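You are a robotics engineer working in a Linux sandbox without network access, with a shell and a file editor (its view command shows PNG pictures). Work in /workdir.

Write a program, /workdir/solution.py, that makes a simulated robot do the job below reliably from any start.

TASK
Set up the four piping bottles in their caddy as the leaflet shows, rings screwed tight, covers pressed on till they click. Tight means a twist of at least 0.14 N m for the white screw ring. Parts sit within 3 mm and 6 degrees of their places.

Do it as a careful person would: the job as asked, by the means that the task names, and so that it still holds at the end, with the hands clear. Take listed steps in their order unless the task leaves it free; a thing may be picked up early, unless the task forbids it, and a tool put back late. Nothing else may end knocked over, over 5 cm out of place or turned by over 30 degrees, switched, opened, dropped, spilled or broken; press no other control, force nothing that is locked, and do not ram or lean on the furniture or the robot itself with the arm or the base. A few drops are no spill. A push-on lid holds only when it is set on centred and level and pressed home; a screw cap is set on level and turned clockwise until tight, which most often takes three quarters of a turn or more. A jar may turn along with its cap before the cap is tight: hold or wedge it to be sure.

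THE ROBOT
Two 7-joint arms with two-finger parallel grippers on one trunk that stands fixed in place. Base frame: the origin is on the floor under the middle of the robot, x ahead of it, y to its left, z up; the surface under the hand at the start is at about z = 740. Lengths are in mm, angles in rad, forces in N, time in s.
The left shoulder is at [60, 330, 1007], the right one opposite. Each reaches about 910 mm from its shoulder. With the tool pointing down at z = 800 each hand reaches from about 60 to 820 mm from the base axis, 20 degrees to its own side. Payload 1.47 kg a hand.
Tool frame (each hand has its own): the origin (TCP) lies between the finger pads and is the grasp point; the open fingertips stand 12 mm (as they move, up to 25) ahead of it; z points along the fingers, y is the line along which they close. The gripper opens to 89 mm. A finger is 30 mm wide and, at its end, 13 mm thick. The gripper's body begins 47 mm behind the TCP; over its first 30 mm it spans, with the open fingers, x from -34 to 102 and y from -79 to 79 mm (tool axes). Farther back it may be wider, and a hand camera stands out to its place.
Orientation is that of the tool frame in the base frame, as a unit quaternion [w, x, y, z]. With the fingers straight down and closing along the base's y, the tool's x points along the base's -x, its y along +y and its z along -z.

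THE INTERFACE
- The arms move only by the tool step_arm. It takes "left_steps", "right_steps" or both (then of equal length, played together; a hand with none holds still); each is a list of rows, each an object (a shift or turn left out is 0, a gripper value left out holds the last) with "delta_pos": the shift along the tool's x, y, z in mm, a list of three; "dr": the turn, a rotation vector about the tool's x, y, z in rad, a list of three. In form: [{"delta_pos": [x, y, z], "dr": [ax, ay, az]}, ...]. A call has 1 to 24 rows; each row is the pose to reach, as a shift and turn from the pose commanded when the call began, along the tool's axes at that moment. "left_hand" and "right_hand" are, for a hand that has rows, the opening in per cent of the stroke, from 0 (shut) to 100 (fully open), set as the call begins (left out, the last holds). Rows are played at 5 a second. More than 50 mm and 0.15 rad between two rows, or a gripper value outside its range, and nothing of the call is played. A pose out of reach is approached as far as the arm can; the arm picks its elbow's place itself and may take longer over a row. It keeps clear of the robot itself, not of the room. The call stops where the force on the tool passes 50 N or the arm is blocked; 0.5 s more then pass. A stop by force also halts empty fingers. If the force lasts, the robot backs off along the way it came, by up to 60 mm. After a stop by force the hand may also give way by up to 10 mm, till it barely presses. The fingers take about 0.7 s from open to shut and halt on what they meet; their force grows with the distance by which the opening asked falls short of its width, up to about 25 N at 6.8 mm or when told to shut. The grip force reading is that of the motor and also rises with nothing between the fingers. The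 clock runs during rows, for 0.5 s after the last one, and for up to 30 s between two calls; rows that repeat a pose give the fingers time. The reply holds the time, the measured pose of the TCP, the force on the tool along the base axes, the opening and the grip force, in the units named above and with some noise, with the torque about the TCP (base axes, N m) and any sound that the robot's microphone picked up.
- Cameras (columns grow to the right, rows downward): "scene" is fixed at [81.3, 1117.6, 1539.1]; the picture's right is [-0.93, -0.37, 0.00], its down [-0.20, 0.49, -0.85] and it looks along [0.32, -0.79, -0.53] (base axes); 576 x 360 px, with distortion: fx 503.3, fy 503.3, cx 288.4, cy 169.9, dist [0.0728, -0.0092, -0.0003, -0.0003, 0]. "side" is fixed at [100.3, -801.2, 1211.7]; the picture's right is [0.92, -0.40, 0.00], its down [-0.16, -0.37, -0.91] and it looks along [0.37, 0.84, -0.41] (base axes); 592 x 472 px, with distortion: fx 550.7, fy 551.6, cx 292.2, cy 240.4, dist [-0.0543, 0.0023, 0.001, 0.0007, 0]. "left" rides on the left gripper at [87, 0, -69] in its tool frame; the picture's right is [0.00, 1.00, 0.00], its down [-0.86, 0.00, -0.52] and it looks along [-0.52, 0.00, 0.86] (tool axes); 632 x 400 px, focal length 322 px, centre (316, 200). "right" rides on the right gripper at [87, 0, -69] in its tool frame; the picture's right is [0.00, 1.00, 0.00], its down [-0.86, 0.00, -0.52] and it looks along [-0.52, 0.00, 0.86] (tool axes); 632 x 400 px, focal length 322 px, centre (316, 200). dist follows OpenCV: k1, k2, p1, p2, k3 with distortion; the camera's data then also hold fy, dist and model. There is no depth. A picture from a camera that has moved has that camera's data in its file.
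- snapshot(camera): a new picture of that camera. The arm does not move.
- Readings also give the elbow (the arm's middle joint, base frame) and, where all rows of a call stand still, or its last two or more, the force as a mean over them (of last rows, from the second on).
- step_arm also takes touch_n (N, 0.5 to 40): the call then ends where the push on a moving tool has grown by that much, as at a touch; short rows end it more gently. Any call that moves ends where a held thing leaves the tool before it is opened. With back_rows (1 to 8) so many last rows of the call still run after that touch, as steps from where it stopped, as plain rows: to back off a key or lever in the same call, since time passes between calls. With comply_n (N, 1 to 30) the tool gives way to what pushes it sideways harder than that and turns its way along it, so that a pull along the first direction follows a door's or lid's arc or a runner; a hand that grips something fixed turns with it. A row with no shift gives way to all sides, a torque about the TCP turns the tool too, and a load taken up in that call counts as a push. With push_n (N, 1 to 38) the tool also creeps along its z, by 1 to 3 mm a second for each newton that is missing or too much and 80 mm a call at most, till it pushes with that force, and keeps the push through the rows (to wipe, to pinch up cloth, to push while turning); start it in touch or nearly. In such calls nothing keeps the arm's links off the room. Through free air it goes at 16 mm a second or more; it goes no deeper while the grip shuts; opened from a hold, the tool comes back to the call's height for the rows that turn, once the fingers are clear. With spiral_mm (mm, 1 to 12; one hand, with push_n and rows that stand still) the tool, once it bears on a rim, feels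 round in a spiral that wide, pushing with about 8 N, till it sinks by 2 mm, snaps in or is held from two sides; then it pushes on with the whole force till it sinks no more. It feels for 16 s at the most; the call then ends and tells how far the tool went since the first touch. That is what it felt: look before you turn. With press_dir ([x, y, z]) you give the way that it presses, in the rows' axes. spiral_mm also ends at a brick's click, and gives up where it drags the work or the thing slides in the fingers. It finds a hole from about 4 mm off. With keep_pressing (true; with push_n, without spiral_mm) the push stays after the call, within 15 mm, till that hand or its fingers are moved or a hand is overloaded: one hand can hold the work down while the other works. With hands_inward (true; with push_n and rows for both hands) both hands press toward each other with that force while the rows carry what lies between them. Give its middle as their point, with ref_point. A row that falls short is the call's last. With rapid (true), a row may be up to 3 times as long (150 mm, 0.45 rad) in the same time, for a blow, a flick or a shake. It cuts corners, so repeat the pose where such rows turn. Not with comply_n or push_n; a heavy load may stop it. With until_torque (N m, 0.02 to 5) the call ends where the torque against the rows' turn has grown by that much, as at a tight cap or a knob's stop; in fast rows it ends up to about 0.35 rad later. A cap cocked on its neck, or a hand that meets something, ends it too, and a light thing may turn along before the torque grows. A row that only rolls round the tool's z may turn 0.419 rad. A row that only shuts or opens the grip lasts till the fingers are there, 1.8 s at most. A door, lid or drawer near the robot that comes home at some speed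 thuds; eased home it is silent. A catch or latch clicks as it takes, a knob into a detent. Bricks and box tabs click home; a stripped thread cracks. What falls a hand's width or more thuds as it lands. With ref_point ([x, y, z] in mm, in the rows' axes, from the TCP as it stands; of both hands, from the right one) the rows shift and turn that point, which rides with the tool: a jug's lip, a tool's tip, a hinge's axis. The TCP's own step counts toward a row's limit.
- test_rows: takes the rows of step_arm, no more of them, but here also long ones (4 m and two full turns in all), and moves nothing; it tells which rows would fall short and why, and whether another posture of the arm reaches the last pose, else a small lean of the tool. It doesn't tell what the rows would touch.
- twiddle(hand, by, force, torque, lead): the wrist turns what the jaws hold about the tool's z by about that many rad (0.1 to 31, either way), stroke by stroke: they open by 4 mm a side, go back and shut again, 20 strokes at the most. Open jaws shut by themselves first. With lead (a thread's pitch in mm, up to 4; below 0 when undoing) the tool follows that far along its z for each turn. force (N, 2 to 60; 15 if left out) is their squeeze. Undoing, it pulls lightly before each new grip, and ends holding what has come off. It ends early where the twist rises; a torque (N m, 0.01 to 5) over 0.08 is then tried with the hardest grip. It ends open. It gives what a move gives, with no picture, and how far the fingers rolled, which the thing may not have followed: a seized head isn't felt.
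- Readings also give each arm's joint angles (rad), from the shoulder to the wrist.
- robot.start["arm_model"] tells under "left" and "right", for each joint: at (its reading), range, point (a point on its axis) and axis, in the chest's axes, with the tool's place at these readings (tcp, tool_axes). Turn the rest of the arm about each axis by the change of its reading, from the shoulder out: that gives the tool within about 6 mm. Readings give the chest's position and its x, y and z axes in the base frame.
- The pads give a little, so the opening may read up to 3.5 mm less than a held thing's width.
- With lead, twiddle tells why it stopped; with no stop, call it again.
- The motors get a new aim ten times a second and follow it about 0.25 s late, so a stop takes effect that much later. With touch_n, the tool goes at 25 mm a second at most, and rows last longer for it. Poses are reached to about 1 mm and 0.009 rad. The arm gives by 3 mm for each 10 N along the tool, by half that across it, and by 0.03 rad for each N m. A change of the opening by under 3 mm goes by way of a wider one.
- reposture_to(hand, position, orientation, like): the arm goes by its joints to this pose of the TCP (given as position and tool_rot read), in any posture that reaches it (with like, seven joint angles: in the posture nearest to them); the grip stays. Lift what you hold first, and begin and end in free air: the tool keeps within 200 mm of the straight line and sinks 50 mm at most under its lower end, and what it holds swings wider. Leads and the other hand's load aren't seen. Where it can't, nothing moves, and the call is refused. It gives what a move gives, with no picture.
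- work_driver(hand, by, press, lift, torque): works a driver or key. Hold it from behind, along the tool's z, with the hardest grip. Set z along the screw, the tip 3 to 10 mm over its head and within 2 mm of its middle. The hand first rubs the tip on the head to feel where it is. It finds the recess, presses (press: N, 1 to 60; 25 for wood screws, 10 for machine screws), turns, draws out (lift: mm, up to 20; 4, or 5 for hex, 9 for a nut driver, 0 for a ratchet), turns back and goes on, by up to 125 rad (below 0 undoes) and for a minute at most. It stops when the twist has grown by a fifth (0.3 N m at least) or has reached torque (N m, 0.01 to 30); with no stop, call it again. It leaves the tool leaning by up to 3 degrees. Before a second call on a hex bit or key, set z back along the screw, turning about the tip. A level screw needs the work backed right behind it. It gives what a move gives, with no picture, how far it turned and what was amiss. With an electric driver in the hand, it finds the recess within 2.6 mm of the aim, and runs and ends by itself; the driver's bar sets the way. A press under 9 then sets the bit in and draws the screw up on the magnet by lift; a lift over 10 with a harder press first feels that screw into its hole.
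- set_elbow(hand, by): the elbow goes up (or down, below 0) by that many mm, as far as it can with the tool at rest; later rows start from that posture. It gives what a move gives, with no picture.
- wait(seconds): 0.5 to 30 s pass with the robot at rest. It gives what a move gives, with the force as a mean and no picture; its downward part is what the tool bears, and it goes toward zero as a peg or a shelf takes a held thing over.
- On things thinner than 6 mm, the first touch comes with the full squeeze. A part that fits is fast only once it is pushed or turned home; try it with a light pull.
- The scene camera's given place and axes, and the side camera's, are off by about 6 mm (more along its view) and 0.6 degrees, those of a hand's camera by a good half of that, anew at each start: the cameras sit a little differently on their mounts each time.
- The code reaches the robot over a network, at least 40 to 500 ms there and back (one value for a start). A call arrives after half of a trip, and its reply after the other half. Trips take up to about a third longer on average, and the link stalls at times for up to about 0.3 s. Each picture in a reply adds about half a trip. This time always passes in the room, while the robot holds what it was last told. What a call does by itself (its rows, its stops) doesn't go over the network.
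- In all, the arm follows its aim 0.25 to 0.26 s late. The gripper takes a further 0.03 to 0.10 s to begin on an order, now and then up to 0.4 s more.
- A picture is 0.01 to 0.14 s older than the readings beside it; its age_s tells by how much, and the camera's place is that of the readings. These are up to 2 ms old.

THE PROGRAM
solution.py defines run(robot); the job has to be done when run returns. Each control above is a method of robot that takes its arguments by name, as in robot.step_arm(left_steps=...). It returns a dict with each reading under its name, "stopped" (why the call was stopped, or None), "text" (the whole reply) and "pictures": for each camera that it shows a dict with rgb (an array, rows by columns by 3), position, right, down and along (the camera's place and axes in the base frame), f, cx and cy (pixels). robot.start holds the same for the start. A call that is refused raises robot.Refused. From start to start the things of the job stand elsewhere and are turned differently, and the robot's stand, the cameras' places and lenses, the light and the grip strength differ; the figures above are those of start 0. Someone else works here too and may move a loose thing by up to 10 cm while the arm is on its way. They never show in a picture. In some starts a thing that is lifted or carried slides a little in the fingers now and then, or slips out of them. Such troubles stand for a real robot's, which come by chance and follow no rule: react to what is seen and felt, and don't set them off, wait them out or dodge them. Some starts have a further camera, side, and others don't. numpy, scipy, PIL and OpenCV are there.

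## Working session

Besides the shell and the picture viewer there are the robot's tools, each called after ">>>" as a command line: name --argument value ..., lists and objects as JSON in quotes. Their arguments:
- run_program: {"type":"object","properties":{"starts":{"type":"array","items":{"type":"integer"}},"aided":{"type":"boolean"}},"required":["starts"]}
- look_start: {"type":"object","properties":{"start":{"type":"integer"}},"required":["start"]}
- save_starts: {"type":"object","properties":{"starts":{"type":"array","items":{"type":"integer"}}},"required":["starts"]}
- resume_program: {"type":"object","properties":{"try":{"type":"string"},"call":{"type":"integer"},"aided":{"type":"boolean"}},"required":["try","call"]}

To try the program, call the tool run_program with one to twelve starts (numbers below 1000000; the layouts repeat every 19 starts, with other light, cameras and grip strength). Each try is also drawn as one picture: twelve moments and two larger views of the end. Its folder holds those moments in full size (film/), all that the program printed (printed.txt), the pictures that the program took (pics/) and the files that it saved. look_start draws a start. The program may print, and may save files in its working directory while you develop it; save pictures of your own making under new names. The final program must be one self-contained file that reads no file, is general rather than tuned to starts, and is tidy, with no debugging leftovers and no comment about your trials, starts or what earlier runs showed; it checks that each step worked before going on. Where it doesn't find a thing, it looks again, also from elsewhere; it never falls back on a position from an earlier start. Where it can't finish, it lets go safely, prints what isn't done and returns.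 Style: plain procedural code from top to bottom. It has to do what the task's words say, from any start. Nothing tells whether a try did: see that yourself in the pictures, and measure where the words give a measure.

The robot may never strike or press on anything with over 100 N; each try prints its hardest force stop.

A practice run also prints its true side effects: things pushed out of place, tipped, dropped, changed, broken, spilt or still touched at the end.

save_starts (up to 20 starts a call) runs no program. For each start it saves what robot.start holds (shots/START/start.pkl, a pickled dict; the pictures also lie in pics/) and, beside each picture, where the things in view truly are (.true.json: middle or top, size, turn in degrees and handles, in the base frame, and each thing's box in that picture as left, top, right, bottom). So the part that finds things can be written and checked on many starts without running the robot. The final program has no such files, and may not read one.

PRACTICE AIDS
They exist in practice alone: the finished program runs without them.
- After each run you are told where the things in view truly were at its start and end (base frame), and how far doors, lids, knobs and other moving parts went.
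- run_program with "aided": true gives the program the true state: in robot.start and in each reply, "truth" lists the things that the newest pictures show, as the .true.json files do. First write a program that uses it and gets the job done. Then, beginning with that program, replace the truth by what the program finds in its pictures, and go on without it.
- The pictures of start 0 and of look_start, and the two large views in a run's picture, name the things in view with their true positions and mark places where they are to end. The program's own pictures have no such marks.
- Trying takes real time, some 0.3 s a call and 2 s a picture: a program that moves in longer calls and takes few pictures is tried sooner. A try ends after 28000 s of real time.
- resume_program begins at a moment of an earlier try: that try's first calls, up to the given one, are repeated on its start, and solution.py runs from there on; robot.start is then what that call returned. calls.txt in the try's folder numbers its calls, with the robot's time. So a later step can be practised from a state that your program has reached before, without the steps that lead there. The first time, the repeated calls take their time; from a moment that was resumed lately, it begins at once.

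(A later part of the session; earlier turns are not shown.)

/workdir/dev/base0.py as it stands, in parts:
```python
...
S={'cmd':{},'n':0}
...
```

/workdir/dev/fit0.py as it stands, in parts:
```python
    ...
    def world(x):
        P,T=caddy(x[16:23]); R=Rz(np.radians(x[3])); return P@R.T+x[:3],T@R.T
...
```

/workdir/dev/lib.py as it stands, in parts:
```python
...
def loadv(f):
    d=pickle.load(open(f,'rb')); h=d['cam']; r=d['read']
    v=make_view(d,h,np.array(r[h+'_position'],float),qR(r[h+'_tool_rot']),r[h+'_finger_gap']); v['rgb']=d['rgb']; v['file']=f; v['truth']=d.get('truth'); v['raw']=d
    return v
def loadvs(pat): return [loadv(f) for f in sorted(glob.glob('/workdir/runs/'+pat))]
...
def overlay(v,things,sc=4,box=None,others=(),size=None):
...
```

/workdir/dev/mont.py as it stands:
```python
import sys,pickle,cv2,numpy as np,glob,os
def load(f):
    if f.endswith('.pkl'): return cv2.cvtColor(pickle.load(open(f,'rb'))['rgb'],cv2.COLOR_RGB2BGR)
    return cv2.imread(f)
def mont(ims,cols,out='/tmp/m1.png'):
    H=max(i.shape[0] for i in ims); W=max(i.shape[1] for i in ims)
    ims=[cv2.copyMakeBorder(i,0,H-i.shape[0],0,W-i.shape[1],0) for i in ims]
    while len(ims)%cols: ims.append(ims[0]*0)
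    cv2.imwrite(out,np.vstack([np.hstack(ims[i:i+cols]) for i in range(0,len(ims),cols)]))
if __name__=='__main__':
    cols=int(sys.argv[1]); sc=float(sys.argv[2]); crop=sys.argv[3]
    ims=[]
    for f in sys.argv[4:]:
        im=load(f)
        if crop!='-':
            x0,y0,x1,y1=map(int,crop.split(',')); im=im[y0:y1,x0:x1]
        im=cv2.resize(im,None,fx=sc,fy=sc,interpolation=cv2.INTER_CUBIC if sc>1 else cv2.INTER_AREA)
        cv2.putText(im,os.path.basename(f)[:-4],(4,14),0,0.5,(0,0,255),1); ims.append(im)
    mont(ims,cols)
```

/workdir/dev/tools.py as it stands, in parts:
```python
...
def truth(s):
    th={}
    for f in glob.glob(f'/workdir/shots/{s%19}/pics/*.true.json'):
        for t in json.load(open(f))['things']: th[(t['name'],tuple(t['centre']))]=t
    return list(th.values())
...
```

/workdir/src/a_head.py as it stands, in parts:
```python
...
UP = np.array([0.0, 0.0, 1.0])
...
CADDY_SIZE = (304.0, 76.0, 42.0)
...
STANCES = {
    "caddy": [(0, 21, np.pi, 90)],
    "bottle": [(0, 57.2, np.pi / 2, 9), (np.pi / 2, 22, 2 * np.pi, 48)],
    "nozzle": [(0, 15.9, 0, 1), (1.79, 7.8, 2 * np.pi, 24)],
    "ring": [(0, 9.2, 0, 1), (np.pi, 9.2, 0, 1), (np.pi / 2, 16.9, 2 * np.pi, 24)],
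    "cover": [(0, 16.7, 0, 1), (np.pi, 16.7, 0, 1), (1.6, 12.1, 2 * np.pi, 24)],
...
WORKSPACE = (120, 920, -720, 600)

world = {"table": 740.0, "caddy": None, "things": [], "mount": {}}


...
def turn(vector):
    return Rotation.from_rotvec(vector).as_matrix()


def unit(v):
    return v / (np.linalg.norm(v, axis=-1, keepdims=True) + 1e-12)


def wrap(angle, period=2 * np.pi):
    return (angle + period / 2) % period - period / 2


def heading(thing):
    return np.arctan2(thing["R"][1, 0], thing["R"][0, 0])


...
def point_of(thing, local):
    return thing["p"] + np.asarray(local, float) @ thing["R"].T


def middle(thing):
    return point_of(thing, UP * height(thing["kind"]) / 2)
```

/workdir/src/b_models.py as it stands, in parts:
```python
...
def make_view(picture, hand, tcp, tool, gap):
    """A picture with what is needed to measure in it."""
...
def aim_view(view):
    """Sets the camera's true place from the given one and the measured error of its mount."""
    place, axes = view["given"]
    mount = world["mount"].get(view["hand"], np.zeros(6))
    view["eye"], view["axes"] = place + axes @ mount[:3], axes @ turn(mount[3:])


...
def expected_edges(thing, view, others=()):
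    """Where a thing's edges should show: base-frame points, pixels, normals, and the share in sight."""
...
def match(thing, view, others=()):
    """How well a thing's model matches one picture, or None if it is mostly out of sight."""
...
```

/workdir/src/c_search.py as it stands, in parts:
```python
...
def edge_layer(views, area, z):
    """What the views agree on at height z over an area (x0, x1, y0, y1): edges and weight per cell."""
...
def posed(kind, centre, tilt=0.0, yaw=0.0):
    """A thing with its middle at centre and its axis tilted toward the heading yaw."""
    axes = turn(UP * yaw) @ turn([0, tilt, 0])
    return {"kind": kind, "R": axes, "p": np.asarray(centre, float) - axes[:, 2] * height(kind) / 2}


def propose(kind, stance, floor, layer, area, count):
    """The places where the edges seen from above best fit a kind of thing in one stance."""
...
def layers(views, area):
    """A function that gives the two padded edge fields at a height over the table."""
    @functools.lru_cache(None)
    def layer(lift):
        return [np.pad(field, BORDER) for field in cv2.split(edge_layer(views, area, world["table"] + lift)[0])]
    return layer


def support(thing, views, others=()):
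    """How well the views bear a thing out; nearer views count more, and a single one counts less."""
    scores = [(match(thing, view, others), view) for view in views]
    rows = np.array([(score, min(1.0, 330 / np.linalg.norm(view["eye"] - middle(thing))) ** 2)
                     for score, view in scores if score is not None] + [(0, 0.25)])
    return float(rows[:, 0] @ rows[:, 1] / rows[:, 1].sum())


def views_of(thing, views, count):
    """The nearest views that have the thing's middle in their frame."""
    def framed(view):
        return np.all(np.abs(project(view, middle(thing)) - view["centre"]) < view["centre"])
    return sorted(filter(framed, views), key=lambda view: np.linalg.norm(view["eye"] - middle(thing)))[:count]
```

```bash
cd /workdir; cat > /tmp/t3.py <<'E'
exec(open('/workdir/dev/lib.py').read())
M=pickle.load(open('/tmp/M.pkl','rb')); ims=[]
for s in range(19,29):
    world['mount'],cad=M[s]; TR=truth(s); off=cad['p']-[t for t in TR if 'caddy' in t['name']][0]['centre']; off[2]=0
    L=[t for t in TR if 'nozzle' in t['name'] and (t['tilt']>10 or t['centre'][:2]==[425,-202])]
    if not L: continue
    vs=loadvs('006_start%d/s*.pkl'%s)
    for t in L:
        c=np.array(t['centre'])+off; res=[]
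        for az in range(0,360,15):
            p=posed('nozzle',c,np.radians(t['tilt']),np.radians(az)); use=views_of(p,vs,5); f=fit(p,use,[3,3,2,0,0,.15],(4,2.5,1.5)); res.append((support(f,use),az,f))
        m,az,f=max(res,key=lambda r:r[0]); print(s,t['centre'],round(m,2),az,middle(f)-c,[round(match(f,v) or -1,2) for v in use])
        area=(c[0]-40,c[0]+40,c[1]-40,c[1]+40)
        pr=propose('nozzle',STANCES['nozzle'][1],740 if c[2]<750 else 744,layers(vs,area),area,3); print('    ',[((middle(p)-c).round().tolist(),round(np.degrees(heading(p)))+180,round(float(p['vote']),2)) for p in pr])
        for v in (use*2)[:5]: ims.append(overlay(v,[f],size=200))
mont(ims,10)
E
python3 /tmp/t3.py
```

```text
19 [665.0, -273.0, 748.0] 0.44 60 [-0.46 -0.02  0.36] [0.64, 0.33, 0.42, 0.37, 0.59]
     [([-2.0, 0.0, -0.0], 60, 0.22), ([-20.0, 10.0, -0.0], 30, 0.14), ([-20.0, -28.0, -0.0], 360, 0.13)]
20 [488.0, -295.0, 752.0] 0.35 60 [-0.44 -2.19  0.14] [0.39, 0.35, 0.37, 0.4, -1]
     [([-6.0, 0.0, -0.0], 60, 0.22), ([0.0, -2.0, -0.0], 60, 0.22), ([-18.0, 12.0, -0.0], 30, 0.11)]
22 [487.0, -472.0, 748.0] 0.37 165 [-0.73 -0.1  -0.1 ] [0.46, 0.39, 0.36, 0.39, 0.38]
     [([-8.0, -8.0, -0.0], 120, 0.15), ([2.0, 0.0, -0.0], 165, 0.15), ([-24.0, -20.0, -0.0], 225, 0.13)]
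25 [371.0, -602.0, 753.0] 0.41 330 [-0.32 -0.79 -0.43] [0.42, 0.42, 0.45, 0.49]
     [([-16.0, -18.0, -1.0], 360, 0.22), ([-2.0, -4.0, -1.0], 345, 0.21), ([30.0, -2.0, -1.0], 270, 0.18)]
25 [425.0, -202.0, 756.0] 0.41 300 [ 0.34 -0.1  -0.17] [0.57, 0.56, 0.02, 0.49, 0.47]
     [([4.0, 6.0, -4.0], 60, 0.11), ([-6.0, 6.0, -4.0], 300, 0.1), ([-20.0, 4.0, -4.0], 270, 0.09)]
27 [382.0, -162.0, 748.0] 0.4 330 [-0.98  0.22  0.4 ] [0.48, 0.42, 0.46, 0.41, 0.32]
     [([-2.0, 0.0, -0.0], 330, 0.2), ([24.0, 18.0, -0.0], 15, 0.14), ([-8.0, -10.0, -0.0], 345, 0.14)]
27 [600.0, -455.0, 748.0] 0.48 15 [-1.08 -0.47  0.67] [0.66, 0.44, 0.61, 0.41, 0.34]
     [([-2.0, -2.0, -0.0], 30, 0.24), ([-28.0, -8.0, -0.0], 90, 0.18), ([-28.0, -16.0, -0.0], 90, 0.15)]
```

View /tmp/m1.png

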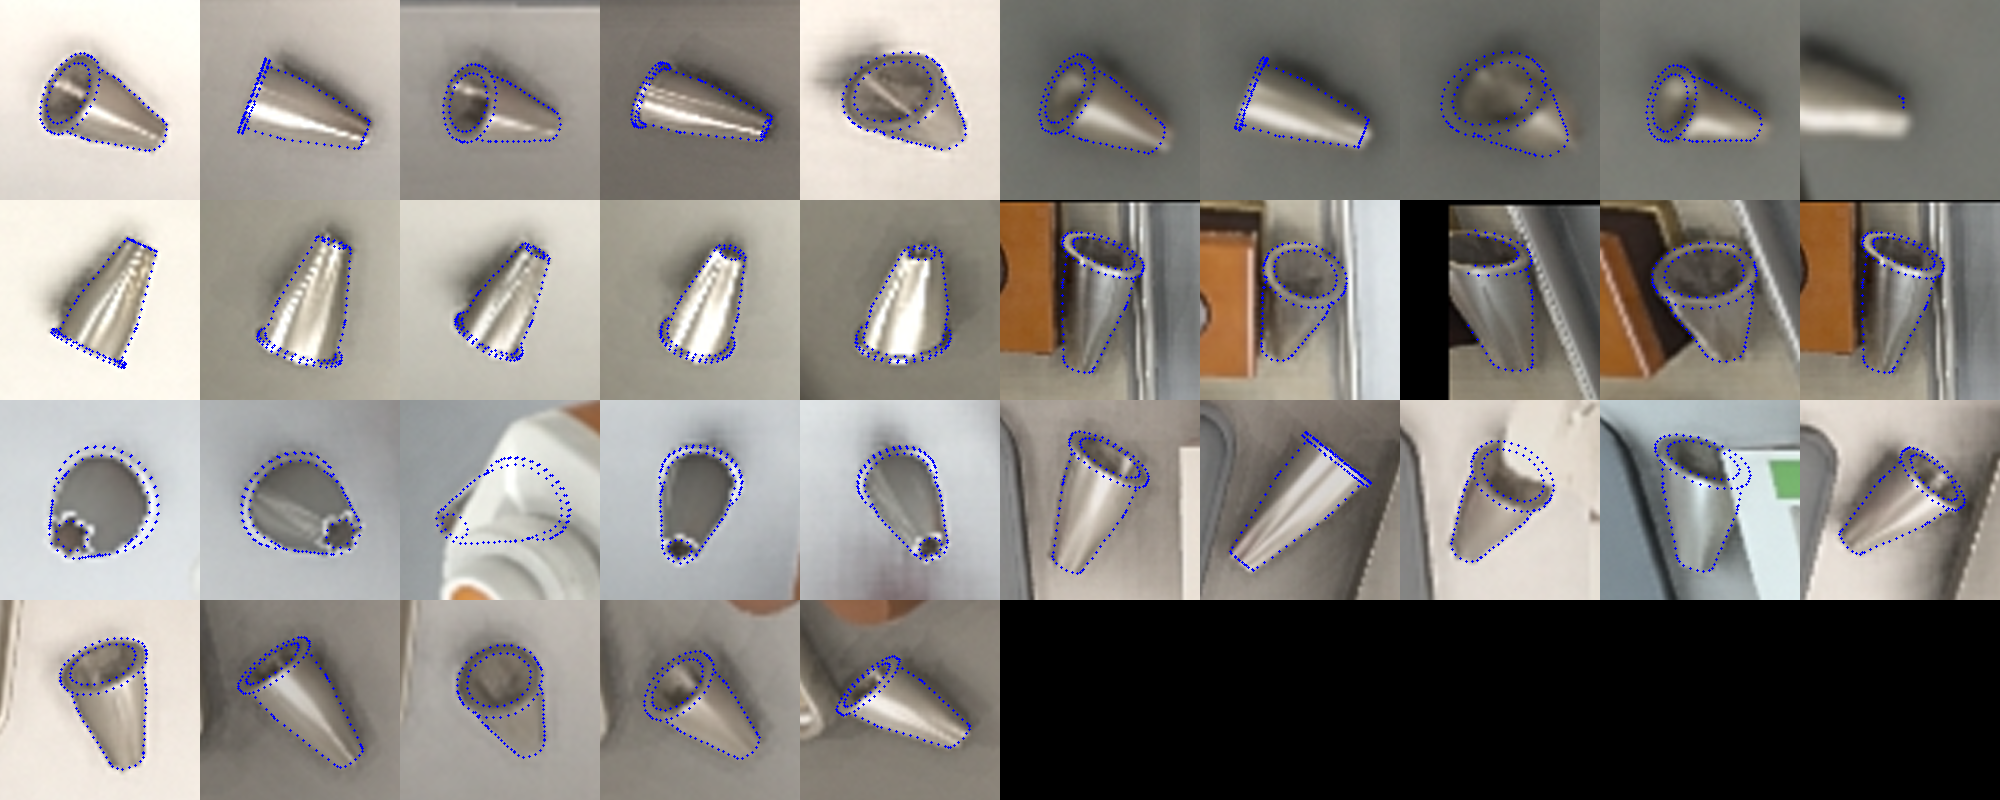

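```bash
cd /workdir; cat > /tmp/t4.py <<'E'
exec(open('/workdir/dev/lib.py').read())
M=pickle.load(open('/tmp/M.pkl','rb'))
def short_only(field):
    tw=field[...,0]+1j*field[...,1]; way=1j*np.exp(0.5j*np.angle(tw))*24/CELL
    rows,cols=np.indices(tw.shape)
    same=[(cv2.remap(field,(cols+s*way.imag).astype(np.float32),(rows+s*way.real).astype(np.float32),cv2.INTER_LINEAR)*field).sum(2) for s in (-1,1)]
    return field*np.clip(1-1.3*np.minimum(*same)/(np.abs(tw)**2+1e-4),0,1)[...,None].astype(np.float32)
def layers2(views, area):
    @functools.lru_cache(None)
    def layer(lift):
        return [np.pad(field, BORDER) for field in cv2.split(short_only(edge_layer(views, area, world["table"] + lift)[0]))]
    return layer
def halo(t,use):
    out=[]
    for v in use:
        _,px,n,sh=expected_edges(t,v)
        if sh<.6: continue
        hull=cv2.convexHull(px.astype(np.float32))[:,0]; c=hull.mean(0)
        m=np.zeros(v['clear'].shape,np.uint8); cv2.fillConvexPoly(m,hull.round().astype(np.int32),1)
        sc=v['f']/np.linalg.norm(v['eye']-middle(t))
        d=cv2.distanceTransform(1-m,cv2.DIST_L2,3); k=(d>2+2*sc)&(d<2+9*sc)&(v['clear']>.5)
        out.append(np.linalg.norm(v['edges'][k],axis=1).mean())
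    return np.mean(out) if out else 1
for s in map(int,sys.argv[1:]):
    world['mount'],cad=M[s]
    vs=loadvs('006_start%d/s*.pkl'%s); t0=time.time()
    area=WORKSPACE; lay=layers2(vs,area); TR=truth(s); c=[]
    for st in STANCES['nozzle']:
        for fl in (740,744): c+=[dict(t,rank=i) for i,t in enumerate(propose('nozzle',st,fl,lay,area,25))]
    res=[]
    for t in c:
        use=views_of(t,vs,5)
        f=fit(t,use,[3,3,2,0,0,.15],(4,2.5,1.5)); res.append((support(f,use),f,use))
    res.sort(key=lambda r:-r[0]); keep=[]
    for m,f,use in res:
        if all(np.linalg.norm(middle(f)[:2]-middle(g)[:2])>15 for _,g,_ in keep): keep.append((m,f,use))
    out=[]
    for m,f,use in keep[:20]:
        d,n=min([(np.linalg.norm(middle(f)[:2]-t['centre'][:2]),t['name']) for t in TR])
        if d<20 and 'nozzle' not in n: continue
        if len(out)<8 or d<12: out.append('%.2f/h%.2f/v%.2f#%d:%s'%(m,halo(f,use),f['vote'],f['rank'],'OK%.0f'%d if d<12 else '(%d,%d)'%tuple(middle(f)[:2]))+('L' if f['R'][2,2]<.5 else ''))
    print(s,' '.join(out))
E
(python3 /tmp/t4.py 19 20 21 22 23 > /tmp/o1 & python3 /tmp/t4.py 24 25 26 27 28 >/tmp/o2; wait); cat /tmp/o1 /tmp/o2
```

```text
19 0.51/h0.26/v0.18#0:OK5 0.51/h0.25/v0.17#1:OK5 0.48/h0.31/v0.17#2:OK5 0.45/h0.24/v0.20#6:OK5L 0.37/h0.36/v0.20#0:(505,-149) 0.30/h0.34/v0.11#11:(408,575) 0.29/h0.36/v0.20#9:(545,-541)L 0.28/h0.36/v0.21#6:(321,328)L
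20 0.52/h0.23/v0.18#4:OK4 0.51/h0.20/v0.19#3:OK4 0.44/h0.41/v0.19#2:(709,-464) 0.41/h0.23/v0.14#11:OK4 0.34/h0.28/v0.22#10:OK5L 0.31/h0.33/v0.11#17:(463,564) 0.30/h0.47/v0.25#2:(424,-559)L 0.29/h0.34/v0.28#1:(634,-554)L
21 0.53/h0.22/v0.20#1:OK1 0.50/h0.25/v0.21#0:OK1 0.46/h0.23/v0.12#9:OK1 0.46/h0.25/v0.18#2:OK1 0.38/h0.39/v0.18#1:(656,-466) 0.32/h0.42/v0.24#1:(423,-555)L 0.31/h0.39/v0.12#13:(465,567) 0.31/h0.40/v0.20#13:(477,-157)L
22 0.53/h0.18/v0.15#7:OK1 0.52/h0.19/v0.21#0:OK0 0.47/h0.19/v0.17#4:OK0 0.42/h0.38/v0.18#1:(711,-412) 0.31/h0.43/v0.24#2:(425,-556)L 0.30/h0.37/v0.10#18:(466,566) 0.30/h0.32/v0.19#14:(468,446)L 0.29/h0.42/v0.20#16:(599,-585)L
23 0.53/h0.20/v0.18#2:OK2 0.53/h0.25/v0.19#1:OK2 0.53/h0.16/v0.20#1:OK3 0.52/h0.21/v0.17#4:OK2 0.35/h0.38/v0.18#6:(656,-166) 0.33/h0.46/v0.24#2:(474,-555)L 0.33/h0.36/v0.23#5:(683,-548)L 0.33/h0.33/v0.15#10:(464,-240)
24 0.53/h0.18/v0.19#1:OK3 0.52/h0.28/v0.13#11:OK3 0.49/h0.27/v0.17#2:OK3 0.45/h0.20/v0.14#8:OK4 0.39/h0.41/v0.14#9:(714,-88) 0.29/h0.46/v0.24#2:(422,-605)L 0.29/h0.42/v0.24#3:(389,402)L 0.29/h0.35/v0.09#23:(463,565)
25 0.52/h0.21/v0.17#5:OK2 0.48/h0.20/v0.14#11:OK2 0.41/h0.26/v0.13#19:OK3 0.39/h0.37/v0.21#8:OK5L 0.38/h0.27/v0.20#2:(320,570) 0.37/h0.28/v0.16#7:(520,-515) 0.33/h0.34/v0.14#12:(319,413) 0.32/h0.28/v0.14#13:(361,-634)
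26 0.53/h0.27/v0.21#1:OK2 0.52/h0.18/v0.20#2:OK3 0.52/h0.25/v0.21#1:OK3 0.47/h0.24/v0.17#7:OK2 0.38/h0.30/v0.18#5:(319,567) 0.32/h0.34/v0.21#4:(369,499)L 0.32/h0.33/v0.16#8:(319,518) 0.32/h0.35/v0.12#17:(457,-140)
27 0.52/h0.15/v0.17#3:OK3 0.51/h0.18/v0.19#0:OK2 0.48/h0.29/v0.25#1:OK3L 0.39/h0.36/v0.20#21:OK2L 0.36/h0.35/v0.22#7:(418,498)L 0.33/h0.36/v0.13#9:(412,516) 0.33/h0.35/v0.15#6:(564,-88) 0.31/h0.37/v0.22#8:(424,65)L
28 0.53/h0.25/v0.21#1:OK1 0.47/h0.24/v0.17#6:OK1 0.47/h0.19/v0.21#1:OK0 0.46/h0.20/v0.19#4:OK1 0.34/h0.39/v0.16#7:(595,-67) 0.34/h0.32/v0.21#16:(417,500)L 0.30/h0.34/v0.11#18:(411,517) 0.30/h0.37/v0.10#24:(412,-527)
```

```bash
cd /workdir; cat > /tmp/t5.py <<'E'
exec(open('/tmp/t4.py').read().split('for s in map')[0])
for s in map(int,sys.argv[1:]):
    world['mount'],cad=M[s]
    vs=loadvs('006_start%d/s*.pkl'%s); t0=time.time()
    area=WORKSPACE; lay=layers(vs,area); TR=truth(s); c=[]
    L=[t for t in TR if 'nozzle' in t['name'] and t['tilt']>10]
    c=propose('nozzle',STANCES['nozzle'][1],742,lay,area,3000)
    E=np.hypot(*lay(6))[BORDER:-BORDER,BORDER:-BORDER]
    r=np.hypot(*(np.indices((41,41))-20))*CELL; K=((r>24)&(r<36)).astype(np.float32); S=cv2.filter2D(E,-1,K/K.sum())
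    for t in c:
        m=middle(t); t['sur']=S[round((m[0]-area[0])/CELL),round((m[1]-area[2])/CELL)]
    for lam in (0,0.5,1,1.5):
        o=sorted(c,key=lambda t:lam*t['sur']-t['vote'])
        print(s,lam,[[(i,round(float(t['vote']),2),round(float(t['sur']),2)) for i,t in enumerate(o) if np.linalg.norm(middle(t)[:2]-l['centre'][:2])<9][:2] for l in L])
    if s in (22,25): cv2.imwrite('/tmp/e%d.png'%s,cv2.resize(np.clip(E*400,0,255).astype(np.uint8),None,fx=1.5,fy=1.5))
E
(python3 /tmp/t5.py 19 20 22  > /tmp/o1 & python3 /tmp/t5.py 25 27 >/tmp/o2; wait); cat /tmp/o1 /tmp/o2; python3 dev/mont.py 2 1 - /tmp/e22.png /tmp/e25.png
```

```text
19 0 [[(52, 0.22, 0.1)]]
19 0.5 [[(34, 0.22, 0.1)]]
19 1 [[(36, 0.22, 0.1)]]
19 1.5 [[(35, 0.22, 0.1)]]
20 0 [[(19, 0.22, 0.1)]]
20 0.5 [[(4, 0.22, 0.1)]]
20 1 [[(0, 0.22, 0.1)]]
20 1.5 [[(0, 0.22, 0.1)]]
22 0 [[(177, 0.16, 0.08)]]
22 0.5 [[(47, 0.16, 0.08)]]
22 1 [[(22, 0.16, 0.08)]]
22 1.5 [[(20, 0.16, 0.08)]]
25 0 [[(36, 0.2, 0.22), (124, 0.17, 0.21)]]
25 0.5 [[(135, 0.2, 0.22), (262, 0.17, 0.21)]]
25 1 [[(737, 0.2, 0.22), (1018, 0.17, 0.21)]]
25 1.5 [[(1650, 0.2, 0.22), (1687, 0.17, 0.21)]]
27 0 [[(12, 0.23, 0.16)], [(3, 0.25, 0.14)]]
27 0.5 [[(24, 0.23, 0.16)], [(1, 0.25, 0.14)]]
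27 1 [[(64, 0.23, 0.16)], [(14, 0.25, 0.14)]]
27 1.5 [[(136, 0.23, 0.16)], [(41, 0.25, 0.14)]]
```

View /tmp/m1.png

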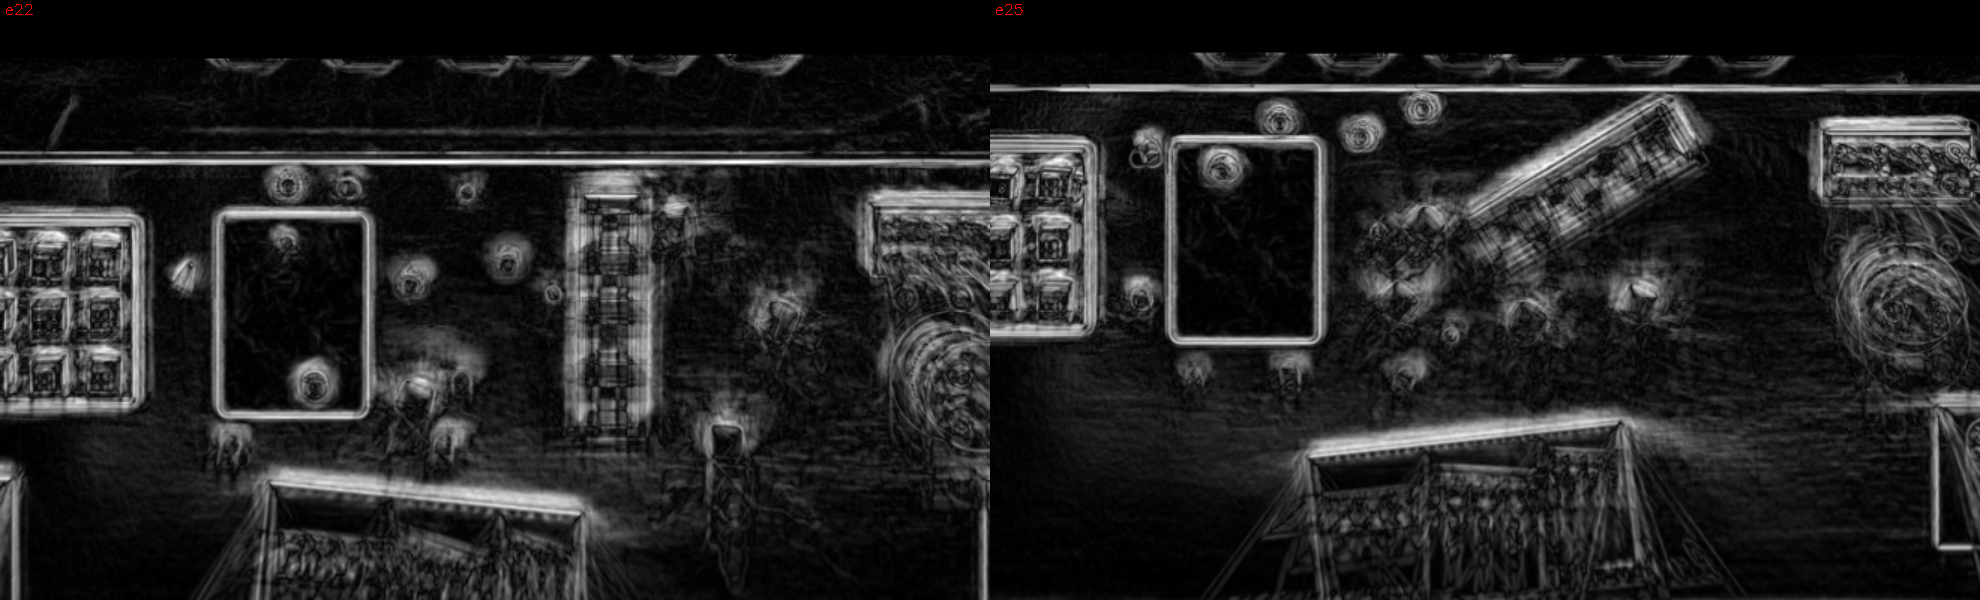

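```bash
cd /workdir; python3 - <<'E'
import pickle,glob,numpy as np
from scipy.spatial.transform import Rotation as Rot
np.set_printoptions(precision=2,suppress=True,linewidth=200)
d=pickle.load(open('shots/0/start.pkl','rb'))
for h in('left','right'):
    m=d['arm_model'][h]; print(h,{k:v for k,v in m.items() if k!='joints'})
    for j in m['joints']: print('  ',j)
rows=[]
for f in sorted(glob.glob('runs/006_start19/s*.pkl')+glob.glob('runs/007_start0/*.pkl')+glob.glob('runs/004_start0/*.pkl')):
    v=pickle.load(open(f,'rb')); h=v['cam']; r=v['read']
    if h not in('left','right'): continue
    q=r[h+'_tool_rot']; R=Rot.from_quat([q[1],q[2],q[3],q[0]]).as_matrix(); p=np.array(r[h+'_position'])
    psi=np.arctan2(-R[0,1],R[1,1]); lam=np.arcsin(R[2,0]); w=p-247*R[:,2]; az=np.arctan2(w[1]-(330 if h=='left' else -330),w[0]-60)
    rows.append((h,p.round(),round(psi,2),round(lam,2),round(az,2),np.array(r[h+'_joint angles']),round(float(r[h+'_joint angles'][6]+(1 if h=='right' else -1)*(psi-az)),2)))
for h in('left','right'):
    for r in [r for r in rows if r[0]==h][::2]: print(*r)
E
```

```text
left {'at': [1.21039, -0.61052, -0.71576, 2.22477, -0.39043, 1.41494, -2.4864], 'range': [[-3.05433, 3.05433], [-2.02458, 2.05949], [-3.05433, 3.05433], [-0.05236, 3.15905], [-3.05433, 3.05433], [-1.65806, 3.10669], [-3.05433, 3.05433]], 'point': [[60.0, 330.0, 0.0], [60.0, 330.0, 0.0], [0.8, 487.2, 240.1], [44.5, 468.9, 262.8], [339.5, 279.4, 280.4], [339.5, 279.4, 280.4], [399.8, 233.1, 183.4]], 'axis': [[0.0, 0.0, -1.0], [0.9358, 0.3527, 0.0], [0.2022, -0.5364, -0.8194], [0.5166, 0.7692, -0.3761], [-0.7833, 0.6019, 0.1552], [0.6093, 0.793, -0.0001], [0.0, 0.0001, 1.0]], 'slides': [False, False, False, False, False, False, False], 'tcp': [399.8, 233.1, 33.6], 'tool_axes': [[-1.0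, 0.0, 0.0], [0.0, 1.0, -0.0001], [0.0, -0.0001, -1.0]]}Traceback (most recent call last):
  File "<stdin>", line 7, in <module>
KeyError: 'joints'
```

```bash
cd /workdir; python3 - <<'E'
import pickle,glob,numpy as np
from scipy.spatial.transform import Rotation as Rot
np.set_printoptions(precision=2,suppress=True,linewidth=200)
d=pickle.load(open('shots/0/start.pkl','rb'))
print(d['arm_model']['right']['axis'],d['arm_model']['right']['range'])
print([ (np.round(pickle.load(open('shots/%d/start.pkl'%s,'rb'))['chest position']).tolist()) for s in range(0,19,3)])
for s in range(0,19,4):
    d=pickle.load(open('shots/%d/start.pkl'%s,'rb')); print(d['left_position'],d['left_joint angles'],d['right_position'],d['right_joint angles'],d['right_tool_rot'])
rows=[]
for f in sorted(glob.glob('runs/006_start19/s*.pkl')+glob.glob('runs/007_start0/*.pkl')+glob.glob('runs/004_start0/*.pkl')):
    v=pickle.load(open(f,'rb')); h=v['cam']; r=v['read']
    if h not in('left','right'): continue
    q=r[h+'_tool_rot']; R=Rot.from_quat([q[1],q[2],q[3],q[0]]).as_matrix(); p=np.array(r[h+'_position'])
    psi=np.arctan2(-R[0,1],R[1,1]); lam=np.arcsin(R[2,0]); w=p-247*R[:,2]; az=np.arctan2(w[1]-(330 if h=='left' else -330),w[0]-60)
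    rows.append((h,p.round(),round(psi,2),round(lam,2),round(az,2),np.array(r[h+'_joint angles']),round(float(r[h+'_joint angles'][6]+(1 if h=='right' else -1)*(psi-az)),2)))
for h in('left','right'):
    for r in [r for r in rows if r[0]==h][::2]: print(*r)
E
```

```text
[[0.0, 0.0, 1.0], [-0.9094, 0.4159, 0.0], [-0.1172, -0.2563, 0.9595], [-0.5137, 0.8425, 0.1623], [0.8256, 0.5368, -0.1736], [-0.5451, 0.8384, 0.0], [0.0, 0.0, -1.0]] [[-3.05433, 3.05433], [-2.02458, 2.05949], [-3.05433, 3.05433], [-0.05236, 3.15905], [-3.05433, 3.05433], [-1.65806, 3.10669], [-3.05433, 3.05433]]
[[-0.0, 0.0, 1007.0], [-0.0, -0.0, 1007.0], [0.0, -0.0, 1007.0], [-0.0, -0.0, 1007.0], [-0.0, -0.0, 1007.0], [0.0, -0.0, 1007.0], [0.0, 0.0, 1007.0]]
[399.7, 233.0, 1040.6] [1.211, -0.611, -0.716, 2.225, -0.391, 1.415, -2.487] [435.2, -158.5, 1069.2] [1.141, -0.286, -0.614, 1.983, -0.166, 1.396, -2.566] [0.0, 0.0, 1.0, 0.0]
[450.9, 104.1, 995.7] [0.475, -0.079, 0.047, 2.046, 0.003, 1.175, -2.621] [417.1, -200.5, 1064.9] [1.407, -0.548, -0.812, 2.08, -0.391, 1.466, -2.426] [0.0, 0.0, 1.0, 0.0]
[442.4, 135.5, 1010.5] [0.703, -0.164, -0.216, 2.089, -0.038, 1.213, -2.641] [443.6, -255.0, 1021.5] [1.627, -0.826, -1.044, 2.133, -0.689, 1.522, -2.335] [0.0, 0.0, 1.0, 0.0]
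[436.9, 152.8, 1017.8] [0.855, -0.223, -0.379, 2.112, -0.087, 1.237, -2.628] [417.4, -199.5, 1026.4] [1.145, -0.438, -0.667, 2.196, -0.274, 1.309, -2.543] [0.0, 0.0, 1.0, 0.0]
[509.8, 93.8, 1032.6] [0.098, 0.106, 0.408, 1.735, -0.044, 1.309, -2.625] [555.5, -328.9, 1033.9] [1.843, -0.585, -1.494, 1.751, -0.586, 1.461, -2.705] [0.001, 0.001, 1.0, 0.0]
left [351. 327. 954.] -0.0 0.0 -0.01 [ 0.96 -0.9  -0.77  2.59 -0.6   1.33 -2.57] -2.58
left [351. 327. 872.] -0.0 0.0 -0.01 [ 0.97 -0.81 -0.96  2.74 -0.74  1.07 -2.54] -2.55
left [460. 152. 862.] -0.0 0.0 -0.42 [ 1.43  0.08 -1.02  2.31  0.1   0.79 -2.8 ] -3.22
left [472. 150. 812.] -0.0 0.0 -0.41 [ 1.32  0.3  -0.91  2.3   0.38  0.69 -3.01] -3.42
left [460. 149. 949.] 1.6 -0.0 -0.42 [ 1.29 -0.12 -0.84  2.18 -0.11  1.04 -1.03] -3.06
left [460. 149. 950.] 3.1 -0.0 -0.42 [ 1.12 -0.11 -0.68  2.18 -0.07  1.04  0.44] -3.08
left [ 439.  419. 1000.] -0.0 0.0 0.23 [ 1.2  -0.84 -1.07  2.19 -0.72  1.48 -2.74] -2.51
left [ 600.  220. 1000.] -0.0 0.0 -0.2 [ 2.33 -0.72 -1.71  1.58 -0.72  1.47 -2.48] -2.68
left [ 280.  220. 1000.] -0.0 -0.0 -0.46 [ 1.38 -1.08 -0.61  2.58 -0.53  1.56 -2.07] -2.54
left [ 440.   20. 1000.] -0.0 0.0 -0.68 [ 1.7   0.1  -1.06  1.89  0.09  1.21 -2.53] -3.21
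left [354. 111. 939.] -0.0 0.0 -0.64 [ 1.34 -0.4  -0.65  2.44 -0.28  1.04 -2.27] -2.91
left [385.  92. 902.] 0.8 0.0 -0.63 [ 1.43 -0.2  -0.78  2.39 -0.17  0.9  -1.57] -3.0
left [404. 110. 899.] 2.3 0.15 -0.54 [ 1.22 -0.25 -0.66  2.5  -0.17  0.71 -0.15] -3.0
left [386. 113. 900.] 3.1 0.34 -0.72 [ 1.05 -0.36 -0.41  2.66 -0.6   0.61  1.06] -2.75
left [333. 111. 906.] -0.0 -0.26 -0.81 [ 1.42 -0.56 -0.65  2.69 -0.71  0.86 -1.87] -2.67
left [ 450.   21. 1001.] 1.57 nan -0.16 [ 1.96 -1.15 -1.53  2.44  0.99  0.45 -2.3 ] -4.04
left [ 450.   21. 1001.] 1.57 nan -0.16 [ 1.96 -1.15 -1.53  2.44  0.99  0.45 -2.3 ] -4.04
left [ 450.   21. 1001.] 1.57 nan -0.16 [ 1.96 -1.15 -1.53  2.44  0.99  0.45 -2.3 ] -4.04
left [ 450.   21. 1001.] 1.57 nan -0.16 [ 1.96 -1.15 -1.53  2.44  0.99  0.45 -2.3 ] -4.04
right [ 434. -310.  897.] -0.0 0.0 0.05 [ 0.95 -0.35 -0.88  2.48 -0.33  0.92 -2.83] -2.88
right [ 438. -309.  774.] -0.0 0.0 0.06 [ 2.03 -0.24 -2.04  2.57 -0.46  0.51 -2.75] -2.81
right [ 450. -377.  795.] -0.0 0.0 -0.12 [ 1.61 -0.45 -1.77  2.48 -0.72  0.7  -2.74] -2.62
right [ 591. -378.  897.] -0.0 0.0 -0.09 [ 2.04 -0.62 -1.93  1.86 -0.65  1.13 -2.8 ] -2.71
right [ 589. -378.  771.] -0.0 0.0 -0.09 [ 2.18 -0.8  -2.16  1.93 -0.86  0.9  -2.68] -2.59
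right [ 662. -276.  791.] -0.0 0.0 0.09 [ 2.53 -0.93 -2.2   1.58 -0.83  1.07 -2.58] -2.67
right [ 280. -561. 1001.] -0.0 0.0 -0.81 [ 0.75 -1.35 -0.89  2.34 -0.91  1.86 -3.01] -2.2
right [ 600. -559. 1000.] -0.0 0.0 -0.4 [ 1.88 -1.02 -1.54  1.36 -1.03  1.71 -3.  ] -2.6
right [ 440. -340. 1000.] -0.0 -0.0 -0.03 [ 1.51 -1.05 -1.05  2.19 -0.85  1.63 -2.41] -2.38
right [ 280. -120. 1000.] -0.0 -0.0 0.76 [ 1.58 -0.77 -0.63  2.46 -0.43  1.37 -1.95] -2.71
right [ 601. -120.  999.] -0.0 0.0 0.37 [ 2.73 -0.61 -2.04  1.45 -0.54  1.41 -2.44] -2.81
right [411.  61. 898.] 0.0 0.25 0.76 [ 1.2   0.43 -0.52  1.71  0.39  1.26 -2.6 ] -3.35
right [404.  86. 902.] -1.57 0.01 0.88 [ 1.57  0.39 -0.78  1.85  0.33  1.02 -0.92] -3.36
right [429.  61. 901.] -3.1 0.0 0.81 [ 1.7   0.5  -1.03  1.85  0.48  1.07  0.44] -3.47
right [404. 122. 918.] -1.57 -0.16 0.96 [ 1.5   0.58 -0.72  1.52  0.27  1.3  -0.81] -3.35
right [ 450. -149. 1002.] -0.0 -0.0 0.43 [ 1.85 -0.55 -1.18  2.08 -0.52  1.32 -2.28] -2.71
right [ 450. -149. 1002.] -0.0 -0.0 0.43 [ 1.85 -0.55 -1.18  2.08 -0.52  1.32 -2.28] -2.71<stdin>:14: RuntimeWarning: invalid value encountered in arcsin
```

```bash
cd /workdir; python3 - <<'E'
s=open('src/a_head.py').read()
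s=s.replace('''world = {"table": 740.0, "caddy": None, "things": [], "mount": {}}
''','''# A hand's pose is (x, y, z, yaw, lean); the lean is about the line along which the fingers close.
SIDE = {"left": 1, "right": -1}
SHOULDER = {"left": np.array([60.0, 330.0, 1007.0]), "right": np.array([60.0, -330.0, 1007.0])}
CAMERA = np.array([87.0, 0.0, -69.0])
FULL_GAP = 88.9
CRUISE = 245.0

world = {"table": 740.0, "caddy": None, "things": [], "mount": {}, "reading": None}
''')
open('src/a_head.py','w').write(s)
E
cat > src/d_motion.py <<'E'


# ---------------------------------------------------------------- moving

def tool_axes(pose):
    return turn(UP * pose[3]) @ turn([0, pose[4], 0]) @ np.diag([-1.0, 1.0, -1.0])


def raised(pose, by):
    return pose + np.array([0, 0, by, 0, 0])


def at_height(pose, z):
    return raised(pose, z - pose[2])


def wrist(hand, pose):
    """The wrist's place as seen from the shoulder, before its offset toward the shoulder."""
    return pose[:3] - 247 * tool_axes(pose)[:, 2] - SHOULDER[hand]


def bearing(hand, pose):
    return np.arctan2(*wrist(hand, pose)[1::-1])


def twist(hand, pose):
    """How far the last joint is turned from the end of its range, roughly."""
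    return (SIDE[hand] * (pose[3] - bearing(hand, pose)) + 0.25) % (2 * np.pi) - 0.25


def in_reach(hand, pose):
    """Whether the pose suits the arm, with some way left to its limits."""
    way, along = wrist(hand, pose), tool_axes(pose)[:, 2]
    stretch = np.linalg.norm(way - 76 * unit(way - along * (way @ along)))
    return 170 < stretch < 636 and 0.1 < twist(hand, pose) < 5.6


def reading(hand, name):
    return world["reading"][f"{hand}_{name}"]


def measured(hand):
    """The hand's pose as last read, and its axes; the yaw tells how the wrist is wound."""
    axes = Rotation.from_quat(np.roll(reading(hand, "tool_rot"), -1)).as_matrix()
    pose = np.array([*reading(hand, "position"), np.arctan2(-axes[0, 1], axes[1, 1]),
                     np.arctan2(axes[2, 0], -axes[2, 2])])
    wound = bearing(hand, pose) + SIDE[hand] * (reading(hand, "joint angles")[6] + 2.9)
    pose[3] = wound + wrap(pose[3] - wound)
    return pose, axes


def rows_through(hand, poses):
    start, axes = measured(hand)
    return [{"delta_pos": ((pose[:3] - start[:3]) @ axes).tolist(),
             "dr": Rotation.from_matrix(axes.T @ tool_axes(pose)).as_rotvec().tolist()} for pose in poses]


def step(robot, hand, rows, gap=None, **options):
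    """Plays rows with one hand; returns why the call was stopped, or None."""
    if gap is not None:
        options[hand + "_hand"] = float(np.clip(100 * gap / FULL_GAP, 0, 100))
    world["reading"] = robot.step_arm(**{hand + "_steps": rows}, **options)
    return world["reading"]["stopped"]


def move(robot, hand, goal, gap=None, stride=40.0, winding=False, **options):
    """Moves straight to a pose, turning the short way unless winding; returns why it stopped, or None."""
    for _ in range(8):
        start = measured(hand)[0]
        way = goal - start
        way[3] = way[3] if winding else wrap(way[3])
        count = int(max(np.linalg.norm(way[:3]) / stride, np.abs(way[3:]).sum() / 0.13)) + 1
        rows = rows_through(hand, [start + way * k / count for k in range(1, min(count, 22) + 1)])
        stopped = step(robot, hand, rows + rows[-1:], gap, **options)
        if stopped or count <= 22:
            return stopped
    return "the pose wasn't reached"


def settle(robot, hand, goal):
    """Corrects the hand's place until it reads as asked."""
    for _ in range(6):
        error = goal[:3] - measured(hand)[0][:3]
        if np.hypot(*error[:2]) < 0.6 and abs(error[2]) < 1.2:
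            return
        move(robot, hand, goal - np.append(0.2 * error, [0, 0]))


def set_gap(robot, hand, gap):
    """Opens or shuts the fingers with the hand at rest; returns the opening reached."""
    step(robot, hand, [{"delta_pos": [0, 0, 0]}] * 5, gap)
    return reading(hand, "finger_gap")


def wound_up(hand, pose):
    """The same pose, with the yaw that lies within the wrist's range."""
    return np.array([*pose[:3], bearing(hand, pose) + SIDE[hand] * twist(hand, pose), pose[4]])


def travel(robot, hand, goal, gap=None):
    """Goes up to the goal's height, at least, and across to it; returns why it stopped, or None."""
    other = "left" if hand == "right" else "right"
    if np.linalg.norm(measured(other)[0][:3] - park_pose(other)[:3]) > 30:
        park(robot, other)
    return cross(robot, hand, goal, gap)


def cross(robot, hand, goal, gap=None):
    start = measured(hand)[0]
    safe = min(goal[2], world["table"] + CRUISE)
    if start[2] < safe - 10:
        move(robot, hand, at_height(start, safe))
    return move(robot, hand, wound_up(hand, goal), gap, winding=True)


def park_pose(hand):
    return np.array([280.0, 500.0 * SIDE[hand], world["table"] + 340, 1.2 * SIDE[hand], 0.0])


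def park(robot, hand):
    start = measured(hand)[0]
    if start[2] < world["table"] + CRUISE - 50:
        move(robot, hand, at_height(start, world["table"] + CRUISE - 40))
    move(robot, hand, wound_up(hand, park_pose(hand)), winding=True)


def look(robot, hand):
    picture = robot.snapshot(camera=hand)["pictures"][hand]
    pose, axes = measured(hand)
    return make_view(picture, hand, pose[:3], axes, reading(hand, "finger_gap"))


def viewpoint(hand, point, turned, lean, z):
    """A pose at height z from which the camera sees a point clear of the fingers; None if out of reach."""
    point = np.array(point, float)
    for _ in range(8):
        pose = np.array([*point[:2], z, 0, lean])
        for _ in range(3):
            pose[3] = bearing(hand, pose) + SIDE[hand] * turned
            axes = tool_axes(pose)
            ray, camera = axes @ [-0.38, 0, 0.925], axes @ CAMERA
            pose[:3] = point + ray * (z + camera[2] - point[2]) / ray[2] - camera
        if in_reach(hand, pose):
            return pose
        point[:2] += 20 * unit(SHOULDER[hand][:2] - point[:2])
    return None


def look_from(robot, hand, poses):
    """Takes a picture from each of the poses that isn't None."""
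    views = []
    for pose in poses:
        if pose is not None:
            travel(robot, hand, pose, FULL_GAP)
            views.append(look(robot, hand))
    return views


def survey(robot, shift=0.0):
    """Pictures of the whole table from both hands; shift gives other viewpoints."""
    views = []
    rows = [(270, 0.3), (420, 0.15), (560, 0.0), (700, -0.2)]
    for hand, columns in (("left", (430, 240, 50)), ("right", (-120, -330, -540))):
        stops = [(x, y + shift, lean) for k, y in enumerate(columns) for x, lean in rows[::(-1) ** k]]
        views += look_from(robot, hand, [viewpoint(hand, (x, y, world["table"]), 0.3, lean, world["table"] + CRUISE)
                                         for x, y, lean in stops])
    return views
E
cat > src/e_finding.py <<'E'


# ---------------------------------------------------------------- finding things

def find_caddy(views, area, mounts):
    """The caddy, or None; with mounts, the cameras' mounts are measured on it too."""
    given, tried = dict(world["mount"]), []
    for guess in propose("caddy", STANCES["caddy"][0], world["table"], layers(views, area), area, 6):
        for flip in (0, np.pi):
            set_mounts(given, views)
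            near = views_of(guess, views, 10)
            caddy = fit(dict(guess, R=guess["R"] @ turn(UP * flip)), near, [6, 6, 0.1, 0, 0, 0.03],
                        (6, 5, 4, 3, 2), mounts=mounts)
            tried.append((support(caddy, near), caddy, world["mount"]))
    score, caddy, found_mounts = max(tried, key=lambda row: row[0], default=(0, None, given))
    set_mounts(found_mounts if score > 0.45 else given, views)
    return caddy if score > 0.45 else None


def set_mounts(mounts, views):
    world["mount"] = dict(mounts)
    for view in views:
        aim_view(view)


def calibrate(robot, views):
    """Measures how the cameras sit on the hands, by looking at the caddy from all round."""
    caddy, more = world["caddy"], []
    for hand in ("right", "left"):
        angles = zip((0.4, 1.6, 2.9, 4.2, 5.4), (0.0, 0.4, -0.15, 0.4, -0.15))
        more += look_from(robot, hand, [viewpoint(hand, point_of(caddy, UP * CADDY_SIZE[2]), turned, lean, world["table"] + 200)
                                        for turned, lean in angles])
    world["caddy"] = fit(caddy, more + views, [5, 5, 0.3, 0, 0, 0.03], (8, 6, 4, 3, 2, 1.5, 1.5), mounts=True)
    return more
E
cat > dev/wrap.py <<'E'


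# ================================================================ development only
import pickle as _pk, time as _tm, traceback as _tb
np.set_printoptions(precision=1, suppress=True, linewidth=220)
_LOG = open('log.txt', 'w'); _N = [0]; _T0 = _tm.time(); _TRUTH = [None]
def log(*a):
    r = world['reading'] or {}
    print('[%5.0f]' % r.get('clock', 0), *a, file=_LOG, flush=True)
class _Spy:
    def __init__(s, robot): s.r = robot; s.n = 0
    def __getattr__(s, k):
        f = getattr(s.r, k)
        if k in ('start', 'Refused'): return f
        def call(**kw):
            r = f(**kw); s.n += 1
            if r.get('truth'): _TRUTH[0] = r['truth']
            if k == 'snapshot':
                _N[0] += 1; c = kw['camera']
                d = dict(r['pictures'][c]); d['jpg'] = cv2.imencode('.png', d.pop('rgb'))[1]; d['truth'] = r.get('truth'); d['cam'] = c; d['mount'] = dict(world['mount'])
                d['read'] = {a: b for a, b in world['reading'].items() if a not in ('pictures', 'truth', 'arm_model')}
                _pk.dump(d, open('s%03d_%s.pkl' % (_N[0], c), 'wb'))
            elif k != 'test_rows':
                ex = [l[:70] for l in r['text'].split('\n') if l and not l.startswith(('left_', 'right_', 'chest', 'clock', 'left joints', 'right joints', 'truth'))]
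                h = kw.get('hand') or ('left' if 'left_steps' in kw else 'right')
                print('#%d p%d [%5.0f] %s %s' % (s.n, _N[0], r['clock'], k, h), np.array(r[h + '_position']), 'F', r[h + '_ft_force'], 'gap', r[h + '_finger_gap'], {a: b for a, b in kw.items() if 'steps' not in a}, ex, file=_CALLS, flush=True)
            return r
        return call
_CALLS = open('moves.txt', 'w')
E
cat > dev/main_survey.py <<'E'
def run(robot):
    robot = _Spy(robot)
    world["reading"] = robot.start
    views = survey(robot)
    log('survey', len(views), _tm.time() - _T0)
    world["caddy"] = find_caddy(views, WORKSPACE, True)
    log('caddy', world['caddy'] and world['caddy']['p'], _tm.time() - _T0)
    more = calibrate(robot, views)
    log('caddy', world['caddy']['p'], np.degrees(heading(world['caddy'])), len(more), support(world['caddy'], more), {h: m * [1, 1, 1, 1e3, 1e3, 1e3] for h, m in world['mount'].items()}, _tm.time() - _T0)
    _pk.dump((world['mount'], world['caddy']), open('cal.pk', 'wb'))
E
python3 - <<'E'
s=open('/workdir/dev/lib.py').read()
s=s.replace("h=d['cam']; r=d['read']\n","h=d['cam']; r=d['read']\n    if 'jpg' in d: d['rgb']=cv2.imdecode(d.pop('jpg'),1)\n")
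open('/workdir/dev/lib.py','w').write(s)
s=open('/workdir/dev/mont.py').read()
s=s.replace("    if f.endswith('.pkl'): return cv2.cvtColor(pickle.load(open(f,'rb'))['rgb'],cv2.COLOR_RGB2BGR)","    if f.endswith('.pkl'):\n        d=pickle.load(open(f,'rb')); return cv2.cvtColor(d['rgb'] if 'rgb' in d else cv2.imdecode(d['jpg'],1),cv2.COLOR_RGB2BGR)")
open('/workdir/dev/mont.py','w').write(s)
E
cat > /tmp/t6.py <<'E'
exec(open('/workdir/dev/lib.py').read())
rows = [(270, 0.3), (420, 0.15), (560, 0.0), (700, -0.2)]
for hand, columns in (("left", (430, 240, 50)), ("right", (-120, -330, -540))):
    for y in columns: print(hand,[viewpoint(hand,(x,y,740),0.3,l,985) for x,l in rows])
    print(twist(hand,park_pose(hand)))
E
python3 /tmp/t6.py; cat src/[a-y]_*.py dev/wrap.py dev/main_survey.py > solution.py; df -h /workdir | tail -1
```

```text
left [array([291.24, 454.49, 985.  ,   0.86,   0.3 ]), array([416.65, 427.73, 985.  ,   0.6 ,   0.15]), array([522.62, 410.86, 985.  ,   0.47,   0.  ]), array([608.87, 392.15, 985.  ,   0.39,  -0.2 ])]
left [array([302.4 , 240.91, 985.  ,   0.03,   0.3 ]), array([415.96, 239.67, 985.  ,   0.08,   0.15]), array([518.21, 235.91, 985.  ,   0.1 ,   0.  ]), array([601.78, 230.44, 985.  ,   0.1 ,  -0.2 ])]
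left [array([297.88,  33.47, 985.  ,  -0.54,   0.3 ]), array([416.18,  51.35, 985.  ,  -0.34,   0.15]), array([519.13,  59.66, 985.  ,  -0.23,   0.  ]), array([602.79,  66.98, 985.  ,  -0.17,  -0.2 ])]
0.5421113948177899
right [array([ 300.13, -108.05,  985.  ,    0.38,    0.3 ]), array([ 416.04, -120.82,  985.  ,    0.2 ,    0.15]), array([ 518.31, -125.04,  985.  ,    0.12,    0.  ]), array([ 601.62, -127.8 ,  985.  ,    0.08,   -0.2 ])]
right [array([ 299.43, -343.6 ,  985.  ,   -0.43,    0.3 ]), array([ 416.17, -328.7 ,  985.  ,   -0.33,    0.15]), array([ 519.59, -318.58,  985.  ,   -0.28,    0.  ]), array([ 604.08, -306.82,  985.  ,   -0.24,   -0.2 ])]
right [array([ 282.53, -569.9 ,  985.  ,   -1.17,    0.3 ]), array([ 417.33, -536.96,  985.  ,   -0.85,    0.15]), array([ 527.21, -513.76,  985.  ,   -0.67,    0.  ]), array([ 616.3 , -487.72,  985.  ,   -0.56,   -0.2 ])]
0.5421113948177899
/dev/vda        252G  1.9G   80G   3% /
```

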